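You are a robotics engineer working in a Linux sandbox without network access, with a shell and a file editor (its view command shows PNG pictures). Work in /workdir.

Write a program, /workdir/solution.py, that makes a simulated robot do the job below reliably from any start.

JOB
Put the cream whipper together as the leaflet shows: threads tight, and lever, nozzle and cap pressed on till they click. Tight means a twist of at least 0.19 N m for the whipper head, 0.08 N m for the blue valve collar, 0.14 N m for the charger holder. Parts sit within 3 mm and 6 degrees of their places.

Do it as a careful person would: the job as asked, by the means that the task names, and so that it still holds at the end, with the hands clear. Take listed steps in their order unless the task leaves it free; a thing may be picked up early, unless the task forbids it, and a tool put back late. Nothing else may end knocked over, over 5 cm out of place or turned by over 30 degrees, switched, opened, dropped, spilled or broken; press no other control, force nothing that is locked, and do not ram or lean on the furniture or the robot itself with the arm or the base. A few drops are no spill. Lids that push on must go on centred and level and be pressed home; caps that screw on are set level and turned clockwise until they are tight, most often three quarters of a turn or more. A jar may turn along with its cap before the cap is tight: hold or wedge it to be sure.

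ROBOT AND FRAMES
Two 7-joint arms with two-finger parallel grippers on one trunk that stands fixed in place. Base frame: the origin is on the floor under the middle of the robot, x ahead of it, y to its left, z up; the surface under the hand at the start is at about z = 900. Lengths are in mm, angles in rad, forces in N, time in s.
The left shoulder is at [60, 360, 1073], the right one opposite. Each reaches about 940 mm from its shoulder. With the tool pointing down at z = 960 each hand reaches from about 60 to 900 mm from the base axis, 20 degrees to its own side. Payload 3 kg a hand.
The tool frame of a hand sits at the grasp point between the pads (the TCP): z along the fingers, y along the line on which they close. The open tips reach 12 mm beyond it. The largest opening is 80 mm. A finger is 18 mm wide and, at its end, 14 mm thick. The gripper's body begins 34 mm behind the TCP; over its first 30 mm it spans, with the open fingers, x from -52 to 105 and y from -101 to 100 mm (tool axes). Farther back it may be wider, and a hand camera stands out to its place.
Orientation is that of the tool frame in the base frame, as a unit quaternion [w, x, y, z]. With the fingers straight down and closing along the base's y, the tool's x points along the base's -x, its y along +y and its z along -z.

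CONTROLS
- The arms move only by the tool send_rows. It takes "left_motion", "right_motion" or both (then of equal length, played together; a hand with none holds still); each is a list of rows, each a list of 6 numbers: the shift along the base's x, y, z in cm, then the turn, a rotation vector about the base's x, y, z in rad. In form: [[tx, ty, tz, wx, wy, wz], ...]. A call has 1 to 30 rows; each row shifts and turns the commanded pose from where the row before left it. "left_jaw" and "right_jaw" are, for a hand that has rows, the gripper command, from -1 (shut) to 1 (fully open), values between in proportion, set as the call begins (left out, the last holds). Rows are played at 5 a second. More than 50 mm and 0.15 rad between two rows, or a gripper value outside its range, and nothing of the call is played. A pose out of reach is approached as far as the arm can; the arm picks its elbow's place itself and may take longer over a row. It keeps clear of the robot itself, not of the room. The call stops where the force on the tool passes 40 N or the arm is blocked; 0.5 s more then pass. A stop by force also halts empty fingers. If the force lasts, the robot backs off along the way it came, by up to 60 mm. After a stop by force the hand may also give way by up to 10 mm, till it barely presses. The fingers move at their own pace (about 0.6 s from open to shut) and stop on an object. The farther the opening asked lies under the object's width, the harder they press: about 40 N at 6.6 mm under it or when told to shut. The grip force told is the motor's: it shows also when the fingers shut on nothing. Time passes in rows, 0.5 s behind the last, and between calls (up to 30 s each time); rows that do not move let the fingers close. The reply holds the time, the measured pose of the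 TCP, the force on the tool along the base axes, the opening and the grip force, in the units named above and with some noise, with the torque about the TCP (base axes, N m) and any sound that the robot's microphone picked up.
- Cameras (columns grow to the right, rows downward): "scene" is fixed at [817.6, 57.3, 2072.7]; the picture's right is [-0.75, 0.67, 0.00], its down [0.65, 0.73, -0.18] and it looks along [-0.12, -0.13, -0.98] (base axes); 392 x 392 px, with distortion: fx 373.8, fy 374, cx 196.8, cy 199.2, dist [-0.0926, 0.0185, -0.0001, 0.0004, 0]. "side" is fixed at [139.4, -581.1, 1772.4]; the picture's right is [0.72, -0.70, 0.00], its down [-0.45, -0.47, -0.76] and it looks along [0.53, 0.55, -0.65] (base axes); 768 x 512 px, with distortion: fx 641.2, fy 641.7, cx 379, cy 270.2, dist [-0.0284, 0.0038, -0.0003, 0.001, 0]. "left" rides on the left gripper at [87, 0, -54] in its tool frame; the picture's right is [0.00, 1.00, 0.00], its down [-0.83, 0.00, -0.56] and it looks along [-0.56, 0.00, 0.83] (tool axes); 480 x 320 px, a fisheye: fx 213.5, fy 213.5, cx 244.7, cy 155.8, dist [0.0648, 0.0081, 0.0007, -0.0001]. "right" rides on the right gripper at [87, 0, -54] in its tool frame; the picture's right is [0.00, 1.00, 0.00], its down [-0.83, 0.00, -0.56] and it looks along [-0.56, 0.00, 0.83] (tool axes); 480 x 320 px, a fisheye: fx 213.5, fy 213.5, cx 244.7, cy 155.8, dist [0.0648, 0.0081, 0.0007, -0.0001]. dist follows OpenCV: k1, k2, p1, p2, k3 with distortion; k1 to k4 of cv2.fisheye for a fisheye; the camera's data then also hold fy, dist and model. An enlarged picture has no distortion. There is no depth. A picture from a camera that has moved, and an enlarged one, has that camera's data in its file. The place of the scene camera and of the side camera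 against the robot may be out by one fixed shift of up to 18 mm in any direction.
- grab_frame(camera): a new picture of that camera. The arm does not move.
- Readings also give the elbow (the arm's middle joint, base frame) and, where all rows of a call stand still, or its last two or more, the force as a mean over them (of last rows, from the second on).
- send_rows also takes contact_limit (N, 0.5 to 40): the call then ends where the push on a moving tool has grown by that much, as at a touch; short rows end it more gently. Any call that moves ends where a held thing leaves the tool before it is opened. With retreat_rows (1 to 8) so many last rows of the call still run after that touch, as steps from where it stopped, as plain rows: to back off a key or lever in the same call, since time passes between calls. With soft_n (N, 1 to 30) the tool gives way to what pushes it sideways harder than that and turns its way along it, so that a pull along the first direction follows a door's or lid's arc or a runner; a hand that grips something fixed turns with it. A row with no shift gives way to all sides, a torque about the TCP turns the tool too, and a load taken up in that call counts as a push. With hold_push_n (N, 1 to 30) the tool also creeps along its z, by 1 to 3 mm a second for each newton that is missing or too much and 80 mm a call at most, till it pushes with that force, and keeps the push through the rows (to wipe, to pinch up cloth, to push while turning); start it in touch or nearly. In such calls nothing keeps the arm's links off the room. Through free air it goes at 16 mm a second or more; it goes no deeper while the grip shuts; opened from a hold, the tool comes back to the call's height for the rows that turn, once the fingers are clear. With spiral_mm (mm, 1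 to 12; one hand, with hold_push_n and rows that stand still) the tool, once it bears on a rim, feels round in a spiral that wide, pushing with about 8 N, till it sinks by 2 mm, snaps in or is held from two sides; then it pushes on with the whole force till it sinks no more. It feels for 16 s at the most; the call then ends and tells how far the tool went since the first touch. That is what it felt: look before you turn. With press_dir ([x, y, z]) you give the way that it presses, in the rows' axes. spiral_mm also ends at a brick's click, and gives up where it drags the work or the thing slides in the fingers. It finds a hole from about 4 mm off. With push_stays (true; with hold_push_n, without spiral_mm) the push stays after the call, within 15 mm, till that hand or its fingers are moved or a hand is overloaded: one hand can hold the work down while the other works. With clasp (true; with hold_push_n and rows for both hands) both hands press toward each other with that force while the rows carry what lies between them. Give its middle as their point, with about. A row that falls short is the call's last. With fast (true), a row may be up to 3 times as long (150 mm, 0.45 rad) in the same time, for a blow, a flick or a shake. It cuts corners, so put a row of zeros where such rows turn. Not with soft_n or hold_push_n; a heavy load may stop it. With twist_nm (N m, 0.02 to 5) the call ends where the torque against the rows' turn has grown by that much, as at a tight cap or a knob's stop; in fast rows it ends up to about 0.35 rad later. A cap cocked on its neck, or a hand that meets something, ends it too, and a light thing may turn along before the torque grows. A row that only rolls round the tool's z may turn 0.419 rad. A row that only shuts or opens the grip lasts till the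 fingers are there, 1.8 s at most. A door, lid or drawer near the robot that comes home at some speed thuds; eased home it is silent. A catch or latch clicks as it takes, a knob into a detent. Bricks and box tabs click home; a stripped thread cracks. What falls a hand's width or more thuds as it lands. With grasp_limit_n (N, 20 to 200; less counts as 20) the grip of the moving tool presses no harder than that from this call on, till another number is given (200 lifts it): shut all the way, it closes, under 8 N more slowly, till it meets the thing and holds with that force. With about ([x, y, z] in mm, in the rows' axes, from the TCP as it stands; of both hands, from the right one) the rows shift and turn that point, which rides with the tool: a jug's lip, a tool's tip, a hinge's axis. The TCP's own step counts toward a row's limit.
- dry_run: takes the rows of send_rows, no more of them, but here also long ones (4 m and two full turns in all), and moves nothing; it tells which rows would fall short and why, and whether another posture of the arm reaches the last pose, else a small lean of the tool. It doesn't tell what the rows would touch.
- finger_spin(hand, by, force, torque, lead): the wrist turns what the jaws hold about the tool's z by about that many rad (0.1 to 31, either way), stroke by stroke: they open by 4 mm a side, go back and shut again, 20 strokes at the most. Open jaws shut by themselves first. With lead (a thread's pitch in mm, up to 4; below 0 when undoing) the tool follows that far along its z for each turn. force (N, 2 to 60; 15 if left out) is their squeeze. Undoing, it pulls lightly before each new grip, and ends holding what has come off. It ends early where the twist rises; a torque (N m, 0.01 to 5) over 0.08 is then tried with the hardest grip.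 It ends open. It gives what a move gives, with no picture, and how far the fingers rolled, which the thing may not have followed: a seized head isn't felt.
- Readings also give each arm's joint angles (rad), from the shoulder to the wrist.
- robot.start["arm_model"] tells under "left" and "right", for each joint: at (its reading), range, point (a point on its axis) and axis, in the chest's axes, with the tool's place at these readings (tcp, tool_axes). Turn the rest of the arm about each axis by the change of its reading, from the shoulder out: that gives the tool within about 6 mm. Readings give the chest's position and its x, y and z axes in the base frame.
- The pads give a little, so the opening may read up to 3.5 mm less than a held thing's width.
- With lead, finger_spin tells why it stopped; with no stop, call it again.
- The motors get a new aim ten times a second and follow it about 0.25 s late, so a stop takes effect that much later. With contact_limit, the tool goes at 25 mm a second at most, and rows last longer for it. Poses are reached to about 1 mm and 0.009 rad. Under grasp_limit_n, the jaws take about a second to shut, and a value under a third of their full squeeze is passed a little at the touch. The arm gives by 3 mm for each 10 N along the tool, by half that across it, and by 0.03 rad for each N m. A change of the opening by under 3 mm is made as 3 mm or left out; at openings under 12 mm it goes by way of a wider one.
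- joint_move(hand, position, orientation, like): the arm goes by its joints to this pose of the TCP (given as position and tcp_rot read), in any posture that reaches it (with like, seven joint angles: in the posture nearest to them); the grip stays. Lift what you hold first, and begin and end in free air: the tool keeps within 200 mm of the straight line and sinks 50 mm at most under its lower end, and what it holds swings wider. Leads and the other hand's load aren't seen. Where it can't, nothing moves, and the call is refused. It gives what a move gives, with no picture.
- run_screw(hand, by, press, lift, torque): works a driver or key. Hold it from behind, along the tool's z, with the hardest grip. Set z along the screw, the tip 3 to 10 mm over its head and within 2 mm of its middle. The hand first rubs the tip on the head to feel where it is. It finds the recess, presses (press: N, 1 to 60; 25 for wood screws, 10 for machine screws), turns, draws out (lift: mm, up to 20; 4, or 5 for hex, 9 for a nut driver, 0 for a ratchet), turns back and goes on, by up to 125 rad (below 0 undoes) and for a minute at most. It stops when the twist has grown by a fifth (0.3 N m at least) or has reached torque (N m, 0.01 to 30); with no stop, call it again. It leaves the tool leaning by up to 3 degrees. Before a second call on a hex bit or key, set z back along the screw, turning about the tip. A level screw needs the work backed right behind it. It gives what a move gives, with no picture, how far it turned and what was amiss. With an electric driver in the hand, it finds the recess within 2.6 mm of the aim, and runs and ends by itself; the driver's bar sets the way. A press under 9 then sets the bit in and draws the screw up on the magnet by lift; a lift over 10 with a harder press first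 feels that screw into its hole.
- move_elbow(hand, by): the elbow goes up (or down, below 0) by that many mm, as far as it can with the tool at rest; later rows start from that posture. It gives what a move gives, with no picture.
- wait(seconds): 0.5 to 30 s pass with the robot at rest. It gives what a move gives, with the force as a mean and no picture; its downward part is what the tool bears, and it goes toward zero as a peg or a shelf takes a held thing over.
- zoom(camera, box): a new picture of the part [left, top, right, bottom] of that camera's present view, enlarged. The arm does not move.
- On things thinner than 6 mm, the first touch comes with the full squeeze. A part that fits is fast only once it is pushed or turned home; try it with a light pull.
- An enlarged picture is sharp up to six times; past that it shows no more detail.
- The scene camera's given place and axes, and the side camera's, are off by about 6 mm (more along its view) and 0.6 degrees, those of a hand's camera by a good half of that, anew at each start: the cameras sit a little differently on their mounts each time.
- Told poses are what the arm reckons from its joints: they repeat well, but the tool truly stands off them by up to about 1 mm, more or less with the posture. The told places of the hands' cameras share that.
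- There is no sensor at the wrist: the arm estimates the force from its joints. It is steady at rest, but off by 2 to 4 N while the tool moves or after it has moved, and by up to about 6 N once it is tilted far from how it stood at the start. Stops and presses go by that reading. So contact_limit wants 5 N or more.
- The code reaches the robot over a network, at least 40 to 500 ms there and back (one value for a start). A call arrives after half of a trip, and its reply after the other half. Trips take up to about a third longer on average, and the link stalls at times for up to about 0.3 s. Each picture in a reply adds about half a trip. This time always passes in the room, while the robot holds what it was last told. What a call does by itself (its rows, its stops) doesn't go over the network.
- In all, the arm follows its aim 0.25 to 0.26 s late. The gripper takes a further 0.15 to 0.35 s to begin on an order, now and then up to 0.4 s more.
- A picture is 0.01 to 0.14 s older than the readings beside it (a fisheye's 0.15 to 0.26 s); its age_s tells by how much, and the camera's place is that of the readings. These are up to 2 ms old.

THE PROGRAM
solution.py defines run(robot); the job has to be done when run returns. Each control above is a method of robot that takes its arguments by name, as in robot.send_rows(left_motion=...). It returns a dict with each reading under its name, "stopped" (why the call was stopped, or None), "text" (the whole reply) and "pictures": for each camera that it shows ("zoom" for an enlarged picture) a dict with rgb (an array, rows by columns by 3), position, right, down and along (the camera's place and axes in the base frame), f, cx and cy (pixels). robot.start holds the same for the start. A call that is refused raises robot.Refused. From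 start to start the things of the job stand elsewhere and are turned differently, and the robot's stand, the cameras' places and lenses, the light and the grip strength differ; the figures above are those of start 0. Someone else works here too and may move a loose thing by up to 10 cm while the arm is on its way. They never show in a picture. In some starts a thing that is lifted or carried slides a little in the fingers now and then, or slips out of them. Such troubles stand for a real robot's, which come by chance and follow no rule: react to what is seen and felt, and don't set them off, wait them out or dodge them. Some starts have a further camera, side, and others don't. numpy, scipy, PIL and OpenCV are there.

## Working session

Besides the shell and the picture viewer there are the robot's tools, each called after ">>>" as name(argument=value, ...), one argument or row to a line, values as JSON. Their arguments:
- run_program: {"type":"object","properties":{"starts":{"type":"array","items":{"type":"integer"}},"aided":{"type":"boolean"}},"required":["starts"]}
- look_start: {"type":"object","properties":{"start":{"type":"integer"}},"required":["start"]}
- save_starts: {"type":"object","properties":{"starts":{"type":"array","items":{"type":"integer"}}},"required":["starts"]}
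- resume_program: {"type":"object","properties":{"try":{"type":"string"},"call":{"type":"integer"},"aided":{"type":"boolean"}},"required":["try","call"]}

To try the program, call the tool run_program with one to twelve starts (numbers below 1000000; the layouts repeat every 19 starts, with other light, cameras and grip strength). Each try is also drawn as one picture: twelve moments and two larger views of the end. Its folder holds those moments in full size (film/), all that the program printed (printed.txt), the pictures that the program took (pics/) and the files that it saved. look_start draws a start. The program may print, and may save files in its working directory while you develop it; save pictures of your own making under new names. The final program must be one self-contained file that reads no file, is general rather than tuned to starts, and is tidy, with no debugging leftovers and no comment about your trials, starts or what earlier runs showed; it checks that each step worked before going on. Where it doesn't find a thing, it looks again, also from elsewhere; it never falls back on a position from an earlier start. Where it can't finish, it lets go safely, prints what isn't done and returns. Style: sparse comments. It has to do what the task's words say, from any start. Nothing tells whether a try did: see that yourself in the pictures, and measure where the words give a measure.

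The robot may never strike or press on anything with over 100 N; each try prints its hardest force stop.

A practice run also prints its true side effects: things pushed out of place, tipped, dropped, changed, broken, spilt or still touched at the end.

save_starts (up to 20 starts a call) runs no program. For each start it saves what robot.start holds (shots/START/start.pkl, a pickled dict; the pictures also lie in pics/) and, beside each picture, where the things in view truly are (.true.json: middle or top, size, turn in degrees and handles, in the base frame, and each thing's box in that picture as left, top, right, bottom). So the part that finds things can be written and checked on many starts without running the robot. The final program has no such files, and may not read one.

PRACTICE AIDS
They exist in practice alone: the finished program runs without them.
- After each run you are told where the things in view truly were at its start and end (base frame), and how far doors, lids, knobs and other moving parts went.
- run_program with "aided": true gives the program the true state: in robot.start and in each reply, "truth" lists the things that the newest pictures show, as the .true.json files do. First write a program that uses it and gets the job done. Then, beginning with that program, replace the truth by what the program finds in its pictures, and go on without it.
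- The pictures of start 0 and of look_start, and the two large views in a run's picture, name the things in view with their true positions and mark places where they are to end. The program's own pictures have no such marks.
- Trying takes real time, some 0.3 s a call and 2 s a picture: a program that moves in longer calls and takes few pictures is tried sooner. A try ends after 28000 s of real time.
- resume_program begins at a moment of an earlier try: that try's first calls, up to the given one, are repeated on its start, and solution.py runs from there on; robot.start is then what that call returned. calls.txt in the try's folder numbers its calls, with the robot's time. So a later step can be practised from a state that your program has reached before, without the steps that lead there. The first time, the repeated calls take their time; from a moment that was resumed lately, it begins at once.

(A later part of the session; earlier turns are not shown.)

```bash
cd /workdir && wc -l src/*.py && cat build.sh
```

```text
  166 src/a_geom.py
  420 src/b_vision.py
  212 src/c_arm.py
  602 src/d_job.py
 1400 total
#!/bin/bash
# ./build.sh [dev]
cd /workdir; cat src/*.py > solution.py
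[ "$1" = dev ] && cat hook.py >> solution.py
[ -n "$2" ] && cat $2 >> solution.py
python -m py_compile solution.py && wc -l solution.py
```

```bash
cd /workdir && cat -n src/d_job.py | sed -n 1,420p
```

```text
     1	
     2	
     3	# The job.
     4	
     5	HOLD_HEIGHT = BOARD + 55
     6	BOTTLE_BOX = np.array([((-55, -31, -29), (200, 31, 33))])
     7	SLANTS = range(-42, 43, 6)
     8	MOST_SKEW = 57
     9	# In this grip (N) the fingers slip on a tight part before its thread could strip.
    10	TIGHTENING_GRIP = 32
    11	
    12	
    13	def hold_pose(position):
    14	    return moved_to(LEVEL, (position[0] - 2, position[1], HOLD_HEIGHT))
    15	
    16	
    17	def pinching(point, yaw, slant, floor):
    18	    """The tool pose that pinches the point, with the fingertips kept just above the floor."""
    19	    tool = pointing_down(point, yaw) @ turn(y=slant) @ shift(z=-6)
    20	    tips = apply(tool, block((-9, 9), [0], [12]))[:, 2].min()
    21	    return shift(z=max(floor + 2 - tips, 0)) @ tool
    22	
    23	
    24	def grasps(name, pose, floor):
    25	    """Tool poses that pinch the part across its axis, each with its skew against that axis."""
    26	    if name == 'lever':
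    27	        yaws = bearing(pose[:3, 0]) + np.array([0, 180])
    28	    else:
    29	        yaws = bearing(pose[:3, 2]) + np.array([0, 180]) if 12 < tilt(pose) < 168 else range(0, 360, 15)
    30	    for yaw, slant in product(yaws, SLANTS):
    31	        tool = pinching(apply(pose, PARTS[name].pinch), yaw, slant, floor)
    32	        skew = lean(inverse(tool) @ pose)
    33	        if skew < MOST_SKEW or name not in FLAT:
    34	            yield skew, tool
    35	
    36	
    37	def way_down(arm, tool):
    38	    """Poses that the hand passes on its way to a grasp and back."""
    39	    for rise, back in product(range(0, 151, 50), (0, 40)):
    40	        yield arm.within_reach(shift(z=rise) @ tool @ shift(z=-back))
    41	
    42	
    43	def crossing(arm, tool, bottle):
    44	    """How far the arm's wrist comes over to the side of the arm that holds the bottle."""
    45	    return max(arm.side * (bottle[1] - apply(tool, WRIST)[1]), 0)
    46	
    47	
    48	class Job:
    49	    """Keeps track of the whipper and of the loose parts while the arms fit one part after another."""
    50	
    51	    def __init__(self, robot):
    52	        self.robot, latest_reply = robot, dict(robot.start)
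    53	        self.arms = [Arm(robot, name, latest_reply) for name in ('left', 'right')]
    54	        self.board = Board([robot.start['pictures'][arm.name] for arm in self.arms])
    55	        self.loose, self.cups, self.done, self.hindered = {}, [], [], []
    56	        self.whipper, self.taken_from, self.favoured_yaw = None, None, 0
    57	        self.worker, self.holder = self.arms[0], None
    58	
    59	    @property
    60	    def ceiling(self):
    61	        """A height above the holding hand, the whipper and the next part, unless that is in the hand."""
    62	        names = list(PARTS)[:len(self.done) + (not self.worker.load)]
    63	        tops = [PARTS[name].seat[2] + PARTS[name].rest + bounds(SHAPES[name])[1][2] for name in names]
    64	        return max(HOLD_HEIGHT + 105, BOARD + max(tops, default=0)) + 20
    65	
    66	    def seat(self, name):
    67	        return self.whipper.pose @ shift(*PARTS[name].seat)
    68	
    69	    def bodies(self, but=None):
    70	        loose = [body for name, body in self.loose.items() if name != but]
    71	        return loose + [self.whipper] * bool(self.whipper)
    72	
    73	    def clutter(self, but=None):
    74	        bodies = [body for name, body in self.loose.items() if name != but] + self.cups
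    75	        return np.vstack([np.zeros((0, 3))] + [cloud(body.pieces, body.pose)[::3] for body in bodies])
    76	
    77	    def station(self):
    78	        """Points on the whipper and on the hand that holds it."""
    79	        hand = apply(hold_pose(self.whipper.pose[:3, 3]), box_points(hand_boxes(60)))
    80	        return np.r_[cloud(self.whipper.pieces, self.whipper.pose)[::3], hand]
    81	
    82	    # Finding things.
    83	
    84	    def overview(self, arm, spot, yaw=0.0):
    85	        pose = pointing_down((*spot[:2], BOARD + 246), yaw) @ shift(x=60)
    86	        arm.travel(arm.raised(pose, self.ceiling), self.ceiling, jaw=80)
    87	        return arm.view((95, 5, 395, 205))
    88	
    89	    def scan(self, arm, spot, names, yaw, floors):
    90	        """Looks down at the area round the spot for the named parts; a single one may have fallen over."""
    91	        wide, views = self.overview(arm, spot, yaw), {}
    92	        for floor, name in product(floors, names):
    93	            found = [self.loose[name]] if name in self.loose else []
    94	            if found and floor == COUNTER:
    95	                continue
    96	            for pixel in patches(wide, name, self.board, floor, self.bodies()):
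    97	                point, key = wide.point(pixel, floor), tuple(pixel // 20)
    98	                if key not in views:
    99	                    views[key] = arm.look([point], 130 if name == 'bottle' else 95)
   100	                found += [recognise(views[key], name, point, overturned, self.board, self.bodies() + self.cups)
   101	                          for overturned in {False, len(names) == 1}]
   102	            if found and best_of(found).quality > (GOOD if name in ('bottle', 'head', 'valve') else SURE):
   103	                self.loose[name] = best_of(found)
   104	
   105	    def survey(self, names):
   106	        """Searches the board, and then from other sides also the counter round it, for the parts."""
   107	        if self.holder:
   108	            self.withdraw(self.worker)
   109	            self.let_go()
   110	        for ahead, yaw in ((0, 0), (-150, 0), (0, 60), (100, -30)):
   111	            floors = (BOARD, COUNTER) if ahead and len(names) == 1 else (BOARD,)
   112	            for arm, offsets in zip(self.arms, ((0.6,), (0, -0.6))):
   113	                for offset in offsets:
   114	                    if any(name not in self.loose for name in names):
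   115	                        spot = apply(self.board.pose, (ahead, offset * self.board.half[1], 0))
   116	                        self.scan(arm, spot, names, -yaw * arm.side, floors)
   117	                self.withdraw(arm)
   118	
   119	    def find(self, name, near):
   120	        """Looks for a part that has gone astray: where it was last, on its seat, then everywhere."""
   121	        if near is not None:
   122	            self.scan(self.worker, near, [name], 0, (BOARD, COUNTER))
   123	            if name not in self.loose:
   124	                body = self.on_seat(name, self.views_from_above(self.worker, self.whipper))
   125	                if body.quality > SURE:
   126	                    self.loose[name] = body
   127	            if name not in self.loose:
   128	                self.scan(self.worker, near, [name], -100 * self.worker.side, (BOARD, COUNTER))
   129	        if name not in self.loose:
   130	            self.survey([name])
   131	        return name in self.loose
   132	
   133	    def on_seat(self, name, views):
   134	        """The best fit of the part where it would rest on the whipper."""
   135	        pose = self.seat(name) @ shift(z=PARTS[name].rest + 2)
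   136	        return best_turn(views, name, SHAPES[name], pose, (2, 2, 4, 3, 3), [self.whipper])
   137	
   138	    def views_from_above(self, arm, body):
   139	        """Two pictures of the body, with the hand turned a quarter between them."""
   140	        poses = [arm.raised(pointing_down(body.pose[:3, 3], yaw - 15 * arm.side), self.ceiling)
   141	                 for yaw in (-50, 50)]
   142	        points, views = cloud(body.pieces, body.pose), []
   143	        for pose in sorted(poses, key=lambda pose: abs(arm.roll_of(pose) - arm.roll_of(arm.pose))):
   144	            arm.travel(pose, self.ceiling, jaw=80)
   145	            views.append(arm.look(points[points[:, 2] > points[:, 2].max() - 110], 20))
   146	        return views
   147	
   148	    def inspect(self, arm, views=None):
   149	        """Measures where the whipper stands and how its head is turned; returns whether it was seen."""
   150	        views = views or self.views_from_above(arm, self.whipper)
   151	        slack = (3, 3, 0, 0, 0, 4) if self.holder and arm.camera.calibrated else (6, 6, 0, 0, 0, 4)
   152	        body = fit(views, Body(self.whipper.pieces, self.whipper.pose, slack))
   153	        self.whipper.quality = body.quality
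   154	        if body.quality > FAIR:
   155	            self.whipper.pose = body.pose
   156	        return body.quality > FAIR
   157	
   158	    def find_whipper(self, arm):
   159	        """Measures the whipper where it stood, or else looks for it round that place."""
   160	        if self.inspect(arm):
   161	            return
   162	        stood = self.whipper.pose
   163	        wide, offsets = self.overview(arm, stood[:3, 3]), np.arange(-100, 101, 25)
   164	        tries = [fit([wide], Body(self.whipper.pieces, shift(*offset) @ stood, (10, 10, 0, 0, 0, 10)))
   165	                 for offset in block(offsets, offsets, [0]) if norm(offset) < 115]
   166	        for body in sorted(tries, key=lambda body: -body.quality)[:3]:
   167	            self.whipper.pose = body.pose
   168	            if self.inspect(arm):
   169	                return
   170	        self.whipper.pose = stood
   171	        raise Setback('the bottle is not where it stood')
   172	
   173	    # Holding the bottle.
   174	
   175	    def withdraw(self, arm):
   176	        if norm(step_between(arm.pose, arm.park)) > 10:
   177	            arm.travel(arm.park, self.ceiling)
   178	
   179	    def let_go(self):
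   180	        arm = self.holder
   181	        if arm:
   182	            arm.release(80)
   183	            back = hold_pose(self.whipper.pose[:3, 3]) @ shift(2, 0, -70)
   184	            arm.go(at_height(back, max(back[2, 3], arm.pose[2, 3])), pace=20)
   185	            arm.go(shift(-80, 60 * arm.side) @ at_height(back, BOARD + 186))
   186	            arm.change_posture(arm.park, self.robot.start[f'{arm.name}_joint angles'])
   187	            self.holder = None
   188	
   189	    def take_hold(self):
   190	        """Has the other hand grip the bottle from the robot's side, low enough to leave its top free."""
   191	        arm = next(arm for arm in self.arms if arm is not self.worker)
   192	        if self.holder is arm and arm.holds('bottle'):
   193	            return
   194	        self.let_go()
   195	        self.withdraw(self.worker)
   196	        self.find_whipper(arm)
   197	        hold = hold_pose(self.whipper.pose[:3, 3])
   198	        ready = at_height(hold, BOARD + 186) @ shift(z=-150)
   199	        arm.travel(pointing_down(ready[:3, 3] + (0, 100 * arm.side, 100)), self.ceiling)
   200	        arm.change_posture(ready, SIDE_POSTURE)
   201	        self.holder = arm
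   202	        if not arm.go(hold @ shift(z=-70), pace=10, contact_limit=15):
   203	            view = arm.look(cloud(self.whipper.pieces, self.whipper.pose))
   204	            still_there = fit([view], Body(self.whipper.pieces, self.whipper.pose)).quality > FAINT
   205	            if still_there and not arm.go(hold, pace=5, contact_limit=10):
   206	                self.clasp()
   207	                return
   208	        self.let_go()
   209	        raise Setback('the hand did not get to the bottle')
   210	
   211	    def clasp(self):
   212	        """Shuts the holding hand on the bottle, which may shift it a little."""
   213	        self.holder.grip(0, grasp_limit_n=200)
   214	        self.whipper.quality = 0
   215	        if not self.holder.holds('bottle'):
   216	            raise Setback('the fingers missed the bottle')
   217	        self.holder.load = 'bottle'
   218	
   219	    def renew_hold(self):
   220	        """Grips the bottle anew if it is seen to have slid in the fingers; returns whether it had."""
   221	        hold = hold_pose(self.whipper.pose[:3, 3])
   222	        slid = abs(step_between(self.holder.pose, hold)[0]) > 4
   223	        if slid:
   224	            self.holder.release(70)
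   225	            self.holder.go(hold, pace=5, contact_limit=10)
   226	            self.clasp()
   227	        return slid
   228	
   229	    def spots(self):
   230	        """The bottle's place, and those along the board's near edge to which it can be slid freely."""
   231	        here, clutter = self.whipper.pose[:3, 3], self.clutter()
   232	        if any(body.pose[2, 3] > HOLD_HEIGHT for body in self.loose.values()):
   233	            return [here]
   234	        boxes = np.r_[hand_boxes(60), BOTTLE_BOX]
   235	        least = min(clearance(hold_pose(here), boxes, clutter) - 1, 10)
   236	        along = np.arange(100 - self.board.half[1], self.board.half[1] - 100, 15)
   237	        edge = apply(self.board.pose, block([55 - self.board.half[0]], along, [0]))
   238	        return [here] + [spot for spot in edge if self.holder.stretch(hold_pose(spot)) < REACH - 80
   239	                         and all(clearance(hold_pose(point), boxes, clutter) > least
   240	                                 for point in np.linspace(here, spot, int(norm(spot - here) / 15) + 2))]
   241	
   242	    def workable(self, spot, name):
   243	        """Whether the working hand reaches over the whipper with the part, were the bottle at the spot."""
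   244	        height = max(bounds(self.whipper.pieces, self.whipper.pose)[1][2], HOLD_HEIGHT + 105)
   245	        return self.worker.stretch(pointing_down((*spot[:2], height + PARTS[name].pinch[2] + 35))) < REACH - 25
   246	
   247	    def slide_bottle(self, spot):
   248	        arm, way = self.holder, spot - self.whipper.pose[:3, 3]
   249	        if norm(way) > 1:
   250	            start = at_height(moved_to(LEVEL, arm.pose[:3, 3]), HOLD_HEIGHT)
   251	            end = shift(*way[:2]) @ start
   252	            try:
   253	                arm.go(shift(z=3) @ start, shift(z=3) @ end, end, pace=20)
   254	            finally:
   255	                self.whipper.pose = shift(*step_between(start, arm.pose)[:2]) @ self.whipper.pose
   256	                self.whipper.quality = 0
   257	            arm.release(65)
   258	            self.clasp()
   259	
   260	    # Picking up.
   261	
   262	    def room(self, arm, opening, tool, obstacles):
   263	        """The open hand's clearance at a pose low over the board; negative where it cannot be."""
   264	        boxes = hand_boxes(opening)
   265	        hand = apply(tool, box_points(boxes[:3], 40))
   266	        if arm.reaches(tool, tool @ shift(z=-40)) and (hand[:, 2] > self.board.floor(hand) + 3).all():
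   267	            return clearance(tool, boxes, obstacles)
   268	        return -1
   269	
   270	    def possible_grasps(self, arm, name, pose, obstacles):
   271	        """The arm's grasps of the part as (cost, tool pose); the plain grasp costs least."""
   272	        found = []
   273	        for skew, tool in grasps(name, pose, self.board.floor(pose[:3, 3])):
   274	            room = self.room(arm, PARTS[name].width + 16, tool, obstacles)
   275	            if room > 1:
   276	                cost = 10 * skew + 500 * (skew > MOST_SKEW) + 10 * max(5 - room, 0)
   277	                found.append((cost + abs(wrap(hand_yaw(tool) - self.favoured_yaw)) / 5, tool))
   278	        return sorted(found, key=lambda grasp: grasp[0])
   279	
   280	    def slide_free(self, name):
   281	        """Pinches a hemmed-in part wherever there is room, and slides it a little toward open space."""
   282	        arm, body = self.worker, self.loose[name]
   283	        middle = np.mean(bounds(body.pieces, body.pose), axis=0)
   284	        self.take_hold()
   285	        self.slide_bottle(min(self.spots(), key=lambda spot: abs(norm(spot - middle) - 220)))
   286	        points, obstacles = cloud(body.pieces, body.pose), np.r_[self.clutter(but=name), self.station()]
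   287	        floor, options = self.board.floor(middle), []
   288	        for share, yaw, slant in product((0, 0.6, -0.6), range(0, 360, 15), (0, 30, -30)):
   289	            tool = pinching(middle + share * (body.pose[:3, 3] - middle), yaw, slant, floor)
   290	            opening = 2 * abs(apply(inverse(tool), points)[:, 1]).max() + 10
   291	            room = min(self.room(arm, opening, pose, obstacles) for pose in (tool, shift(z=40) @ tool))
   292	            if opening < 80 and room > 0:
   293	                options.append((abs(slant) / 10 + abs(share) + opening / 20 - min(room, 6), opening, tool))
   294	        if options:
   295	            _, opening, tool = min(options, key=lambda option: option[0])
   296	            end = max([end for end in circle(30, middle) if self.board.floor(end) == floor], key=lambda end: min(
   297	                norm(obstacles - end).min(), abs(self.board.margin(end)), 70) - norm(end - arm.shoulder) / 5)
   298	            arm.travel(shift(z=40) @ tool, self.ceiling, jaw=opening, contact_limit=10)
   299	            if not arm.go(tool, pace=4, contact_limit=8):
   300	                arm.grip(0, grasp_limit_n=20)
   301	                arm.go(shift(*end - middle) @ tool, pace=4, contact_limit=8)
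   302	
   303	    def plan_pick(self, name):
   304	        """Chooses a hand and a grasp, and has the other hand hold the bottle where it leaves room."""
   305	        choices = []
   306	        for arm in self.arms:
   307	            options = self.possible_grasps(arm, name, self.loose[name].pose, self.clutter(but=name))
   308	            if options:
   309	                cost, tool = options[0]
   310	                cost += 3 * crossing(arm, tool, self.whipper.pose[:3, 3]) + 150 * (arm is self.holder)
   311	                choices.append((cost + 500 * self.hindered.count(arm), arm, options))
   312	        if not choices:
   313	            self.slide_free(name)
   314	            raise Setback('no hand can grip it the way it lies')
   315	        _, self.worker, options = min(choices, key=lambda choice: choice[0])
   316	        self.take_hold()
   317	        here, station = self.whipper.pose[:3, 3], self.station()
   318	        spots = [(min(norm(spot - here), 20 + norm(spot - here) / 10) + 40 * (not self.workable(spot, name)), spot)
   319	                 for spot in self.spots()]
   320	        plans = [(cost + effort + 2 * crossing(self.worker, tool, spot), tool, spot)
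   321	                 for cost, tool in options for effort, spot in spots]
   322	        boxes = hand_boxes(PARTS[name].width + 16)
   323	        for margin, (_, tool, spot) in product((10, 0), sorted(plans, key=lambda plan: plan[0])):
   324	            if all(clearance(pose, boxes, station + spot - here) > margin for pose in way_down(self.worker, tool)):
   325	                self.slide_bottle(spot)
   326	                return tool
   327	        raise Hindrance('there is no room to grip it')
   328	
   329	    def pick(self, name):
   330	        tool = self.plan_pick(name)
   331	        arm, seen = self.worker, self.loose[name]
   332	        if self.whipper.quality < FAIR:
   333	            self.find_whipper(arm)
   334	            if self.renew_hold():
   335	                self.find_whipper(arm)
   336	        views = [] if arm.camera.calibrated else self.views_from_above(arm, seen)
   337	        near, floor = tool @ shift(z=-40), self.board.floor(seen.pose[:3, 3])
   338	        arm.travel(near if floor == BOARD else arm.raised(near, self.ceiling), self.ceiling,
   339	                   jaw=PARTS[name].width + 16)
   340	        if floor < BOARD and arm.go(near, pace=5, contact_limit=8):
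   341	            raise Setback('something on the counter is in the way')
   342	        views.append(arm.look(cloud(seen.pieces, seen.pose), 18))
   343	        body = fit(views, Body(seen.pieces, seen.pose, seen.slack), self.bodies(but=name) + self.cups)
   344	        options = [pose for _, pose in grasps(name, body.pose, floor)]
   345	        if body.quality < FAINT or not options:
   346	            raise Setback('it is no longer where it was seen')
   347	        self.close_on(name, body.pose, min(options, key=lambda pose: norm(step_between(tool, pose)[3:])))
   348	        arm.go(shift(z=25) @ arm.pose, pace=12)
   349	
   350	    def close_on(self, name, pose, tool):
   351	        arm = self.worker
   352	        arm.go(tool @ shift(z=-28))
   353	        arm.go(tool @ shift(z=-6), pace=5, contact_limit=9)
   354	        arm.go(tool, pace=3, contact_limit=8)
   355	        if norm(arm.pose[:3, 3] - tool[:3, 3]) > 4:
   356	            raise Setback('the fingers met something on the way to it')
   357	        arm.grip(27 if name == 'gasket' else 0, grasp_limit_n=200)
   358	        if not arm.holds(name):
   359	            raise Setback('the fingers did not get it')
   360	        held = inverse(moved_to(tool, arm.pose[:3, 3])) @ pose
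   361	        arm.load, arm.held, arm.clicked = name, shift(y=-apply(held, PARTS[name].pinch)[1]) @ held, False
   362	        self.taken_from = pose
   363	        del self.loose[name]
   364	
   365	    def better_place(self, name):
   366	        """A free place to lay the held part down, turned so that the hand can grip it as needed."""
   367	        arm, obstacles = self.worker, np.r_[self.clutter(), self.station()]
   368	        grid = block(*(np.arange(70 - half, half - 69, 30) for half in self.board.half), [0])
   369	        spots = sorted(apply(self.board.pose, grid),
   370	                       key=lambda spot: norm(spot - arm.shoulder) / 5 - min(norm(obstacles - spot).min(), 140))
   371	        slants = sorted(SLANTS, key=lambda slant: abs(tilt(turn(y=slant) @ arm.held) - 90))
   372	        for slant, spot, yaw in product(slants[:5], spots[:30], range(0, 360, 30)):
   373	            pose = pointing_down(spot, -yaw * arm.side) @ turn(y=slant) @ arm.held
   374	            pose = shift(z=BOARD - bounds(SHAPES[name], pose)[0][2]) @ pose
   375	            tool = pose @ inverse(arm.held)
   376	            if self.room(arm, 40, tool, obstacles) > 5 and all(
   377	                    clearance(passed, hand_boxes(40), obstacles) > 5 for passed in way_down(arm, tool)):
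   378	                options = self.possible_grasps(arm, name, pose, obstacles)
   379	                if options and lean(inverse(options[0][1]) @ pose) < max(MOST_SKEW, tilt(pose) - 36):
   380	                    return pose
   381	        raise Hindrance('there is no room to turn it round')
   382	
   383	    def set_down(self, name, pose):
   384	        """Sets the part down at the pose if it is in the hand, and lifts the open hand clear."""
   385	        arm = self.worker
   386	        if arm.load:
   387	            tool = pose @ inverse(arm.held)
   388	            arm.travel(shift(z=40) @ tool, self.ceiling)
   389	            arm.go(shift(z=-2) @ tool, pace=3, contact_limit=7)
   390	        arm.release(max(arm.reading('opening') + 6, PARTS[name].width + 12))
   391	        arm.go(shift(z=25) @ arm.pose, pace=12)
   392	
   393	    # Fitting.
   394	
   395	    def placement(self, name, held):
   396	        """The tool's pose, from the seat, at which the held part is home and the hand has most room."""
   397	        arm, seat, part = self.worker, self.seat(name), PARTS[name]
   398	        station, boxes = self.station(), hand_boxes(part.width + 7)
   399	        options = []
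   400	        for spin in [0] if name == 'lever' else range(0, 360, 15):
   401	            tool = shift(z=part.entered) @ seat @ turn(z=spin) @ inverse(held)
   402	            righted = pointing_down(tool[:3, 3], hand_yaw(tool)) if name in THREADS else tool
   403	            room = min(clearance(pose, boxes, station) for pose in (tool, righted))
   404	            if room > -1 and arm.reaches(arm.over(tool, self.ceiling)):
   405	                inward = -tool[:2, 2] @ unit(tool[:2, 3] - arm.shoulder[:2])
   406	                options.append((abs(hand_yaw(tool)) / 30 - min(room, 8) + 6 * inward, spin))
   407	        if not options:
   408	            raise Hindrance('the hand has no room to set it on')
   409	        return turn(z=min(options)[1]) @ inverse(held)
   410	
   411	    def bring(self, name):
   412	        """Carries the part over its seat and looks at both; returns the tool's pose for setting it on."""
   413	        arm, here = self.worker, self.whipper.pose[:3, 3]
   414	        if not self.workable(here, name):
   415	            arm.go(arm.raised(arm.pose, self.ceiling), pace=30)
   416	            spots = sorted(self.spots(), key=lambda spot: norm(spot - here))
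   417	            self.slide_bottle(next((spot for spot in spots if self.workable(spot, name)), here))
   418	        for _ in range(3):
   419	            placement = self.placement(name, arm.held)
   420	            arm.travel(arm.over(self.seat(name) @ placement, self.ceiling), self.ceiling)
```

```bash
cd /workdir && cat -n src/d_job.py | sed -n 420,610p
```

```text
   420	            arm.travel(arm.over(self.seat(name) @ placement, self.ceiling), self.ceiling)
   421	            view = arm.look(cloud(SHAPES[name], arm.pose @ shift(z=8) @ arm.held), 18)
   422	            held, quality = pose_in_hand(view, name, arm.held, [self.whipper])
   423	            if quality < FAINT and name != 'gasket':
   424	                raise Setback('it has turned in the fingers')
   425	            if held is arm.held:
   426	                break
   427	            arm.held = held
   428	        load = Body(SHAPES[name], view.tool @ arm.held)
   429	        points = cloud(self.whipper.pieces, self.whipper.pose)
   430	        slack = (1, 1, 0, 0, 0, 0.3) if self.whipper.quality > FAIR else (8, 2, 0, 0, 0, 5)
   431	        view = arm.look(points[points[:, 2] > BOARD + 105])
   432	        body = fit([view], Body(self.whipper.pieces, self.whipper.pose, slack), [load])
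   433	        if body.quality > FAIR:
   434	            self.whipper = body
   435	        return self.bring(name) if self.renew_hold() else self.seat(name) @ placement
   436	
   437	    def lower(self, name, home):
   438	        """Lowers the part until it bears, feeling for the way in if it is on a rim; whether it got in."""
   439	        arm, part = self.worker, PARTS[name]
   440	
   441	        def entered():
   442	            return arm.foot[2] - self.seat(name)[2, 3] < part.entered
   443	
   444	        def touch(target, force):
   445	            return arm.go(at_height(target, home[2, 3] - 8), pace=2, contact_limit=force)
   446	
   447	        above = shift(z=part.entered + 10) @ home
   448	        bears = arm.pose[2, 3] > above[2, 3] and arm.go(above, pace=4, contact_limit=8) or touch(home, 7)
   449	        if bears and not entered():
   450	            bears = touch(arm.pose, 10)
   451	        if bears and not entered():
   452	            arm.play([STILL] * 3, hold_push_n=10, spiral_mm=3, press_dir=[0, 0, -1])
   453	        return bears and entered()
   454	
   455	    def screw(self, name):
   456	        """Runs the part down in a light grip, then turns on in a firm one; returns the twist felt."""
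   457	        arm, part, thread = self.worker, PARTS[name], THREADS[name]
   458	        centre = apply(self.seat(name), part.pinch) + (part.rest + 5) * UP
   459	        middle, sweep = (0, 84) if name == 'head' else (arm.easy_yaw(centre) + 20 * arm.side, 220)
   460	        loose = part.width + 7
   461	        arm.release(loose)
   462	        arm.go(pointing_down(centre, hand_yaw(arm.pose)), pace=5)
   463	        start = pointing_down(centre, middle + sweep / 2)
   464	        arm.roll(arm.roll_of(start) - arm.roll_of(arm.pose), loose)
   465	        for _ in range(int(np.ceil((thread.turns + 0.25) * 360 / sweep))):
   466	            arm.roll(-sweep, part.width - 3, thread.pitch)
   467	            arm.roll(sweep, loose, thread.pitch)
   468	        twists = []
   469	        while len(twists) < 2 or len(twists) < 5 and max(twists) < thread.tight + 0.06:
   470	            arm.roll(-16, 0, grasp_limit_n=TIGHTENING_GRIP)
   471	            gripping = arm.reading('ft_torque')[2]
   472	            arm.grip(loose)
   473	            twists.append(gripping - arm.reading('ft_torque')[2])
   474	        return max(twists)
   475	
   476	    def probe(self, name):
   477	        """Touches the top of the released part; returns how far it stands above its place."""
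   478	        arm, part = self.worker, PARTS[name]
   479	        top = bounds(SHAPES[name])[1][2]
   480	        tool = self.seat(name) @ self.placement(name, inverse(pointing_down((part.pinch[0], 0, top + 12))))
   481	        arm.go(shift(z=max(tool[2, 3] + 18 - arm.pose[2, 3], 20)) @ arm.pose, pace=15)
   482	        arm.travel(shift(z=18) @ tool, self.ceiling)
   483	        arm.grip(22 if name == 'gasket' else 0)
   484	        arm.go(shift(z=-8) @ tool, pace=2, contact_limit=7)
   485	        if name in PUSH_FITS and not arm.clicked and abs(arm.pose[2, 3] - tool[2, 3]) < part.entered:
   486	            arm.press(30, 9)
   487	        excess = arm.pose[2, 3] - tool[2, 3]
   488	        arm.go(shift(z=20) @ arm.pose, pace=10)
   489	        return excess
   490	
   491	    def fasten(self, name):
   492	        arm, part = self.worker, PARTS[name]
   493	        note = 'clicked on' if name in PUSH_FITS else 'in place'
   494	        if name in THREADS:
   495	            felt = self.screw(name)
   496	            if felt < THREADS[name].tight:
   497	                raise Setback(f'the twist is only {felt:.2f} N m')
   498	            note = f'tight at {felt:.2f} N m'
   499	        elif name in PUSH_FITS and arm.load:
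   500	            arm.press(24, part.rest + 5)
   501	        arm.release(part.width + (7 if name == 'lever' else 12))
   502	        excess = self.probe(name)
   503	        if abs(excess) > 2.5:
   504	            raise Setback(f'its top is {excess:+.0f} mm from its place')
   505	        if name in PUSH_FITS and not arm.clicked:
   506	            raise Setback('it did not click')
   507	        print(f'{name}: {note} ({excess:+.1f} mm)')
   508	
   509	    def attempt(self, name):
   510	        offset = inverse(self.seat(name)) @ self.loose[name].pose
   511	        askew = tilt(offset) > 6 or name == 'lever' and abs(bearing(offset[:3, 0])) > 4
   512	        if askew or norm(offset[:2, 3]) > 4 or offset[2, 3] > PARTS[name].entered:
   513	            self.pick(name)
   514	            if lean(self.worker.held) > MOST_SKEW + 4:
   515	                self.taken_from = self.better_place(name)
   516	                raise Setback('it has to be gripped from another side')
   517	            if not any(self.lower(name, self.bring(name)) for _ in range(3)):
   518	                raise Setback('it does not go onto its seat')
   519	        else:
   520	            del self.loose[name]
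   521	            self.take_hold()
   522	            self.worker.travel(self.worker.over(pointing_down(self.seat(name)[:3, 3]), self.ceiling), self.ceiling)
   523	        self.fasten(name)
   524	
   525	    def face_lever_away(self):
   526	        """Turns the whole whipper until the lever's pin points away from the holding hand."""
   527	        arm = self.worker
   528	        remaining = (bearing(self.whipper.pose[:3, 0]) - 180) % 360
   529	        if abs(wrap(remaining)) > 20:
   530	            tool = pointing_down(apply(self.seat('head'), (0, 0, 26)), 45)
   531	            arm.travel(tool, self.ceiling, jaw=72)
   532	            self.holder.release(64)
   533	            strokes = int(remaining / 90) + 1
   534	            for _ in range(strokes):
   535	                arm.roll(-remaining / strokes, 54)
   536	                arm.roll(remaining / strokes, 68)
   537	            self.clasp()
   538	            self.read_head()
   539	
   540	    def read_head(self):
   541	        """Finds out which way the head has come to face."""
   542	        views = self.views_from_above(self.worker, self.whipper)
   543	        self.whipper = best_turn(views, 'head', self.whipper.pieces, self.whipper.pose, (1.5, 1.5, 0, 0, 0))
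   544	        self.inspect(self.worker, views)
   545	
   546	    def add(self, name):
   547	        """Fits one part, trying again after setbacks, and then also with the hand turned."""
   548	        near, self.hindered, self.worker.clicked = None, [], False
   549	        for yaw in (0, 0, 45, -45, 0, 90, -90, 0, 45, -45):
   550	            self.favoured_yaw = yaw
   551	            try:
   552	                if name not in self.loose and not self.find(name, near):
   553	                    break
   554	                self.attempt(name)
   555	                return
   556	            except (Setback, self.robot.Refused) as trouble:
   557	                print(f'{name}: {trouble}')
   558	                if isinstance(trouble, Hindrance):
   559	                    self.hindered.append(self.worker)
   560	                with suppress(Setback, self.robot.Refused):
   561	                    if self.worker is self.holder:
   562	                        self.let_go()
   563	                    else:
   564	                        self.set_down(name, self.taken_from)
   565	                near = self.loose.pop(name, self.worker).pose[:3, 3]
   566	        raise Setback(f'the {name} could not be found or fitted')
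   567	
   568	    def assemble(self):
   569	        self.survey(list(AREAS))
   570	        if 'bottle' not in self.loose:
   571	            raise Setback('the bottle is nowhere to be seen')
   572	        self.whipper = self.loose.pop('bottle')
   573	        self.cups = [Body(CUPS[name], self.loose[name].pose) for name in CUPS if name in self.loose]
   574	        for name, part in PARTS.items():
   575	            self.add(name)
   576	            self.done.append(name)
   577	            self.whipper.pieces = self.whipper.pieces + placed(SHAPES[name], shift(*part.seat))
   578	            if name == 'head':
   579	                self.read_head()
   580	                self.face_lever_away()
   581	            else:
   582	                self.inspect(self.worker)
   583	
   584	    def stand_clear(self):
   585	        with suppress(Setback, self.robot.Refused):
   586	            if self.worker.load:
   587	                self.set_down(self.worker.load, self.taken_from)
   588	            if self.worker is not self.holder:
   589	                self.withdraw(self.worker)
   590	        with suppress(Setback, self.robot.Refused):
   591	            self.let_go()
   592	
   593	
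   594	def run(robot):
   595	    job = Job(robot)
   596	    try:
   597	        job.assemble()
   598	    except Exception as trouble:
   599	        print(f'Stopped: {trouble}.')
   600	    job.stand_clear()
   601	    missing = [name for name in PARTS if name not in job.done]
   602	    print(f'Not fitted: {", ".join(missing)}.' if missing else 'The whipper is assembled.')
```

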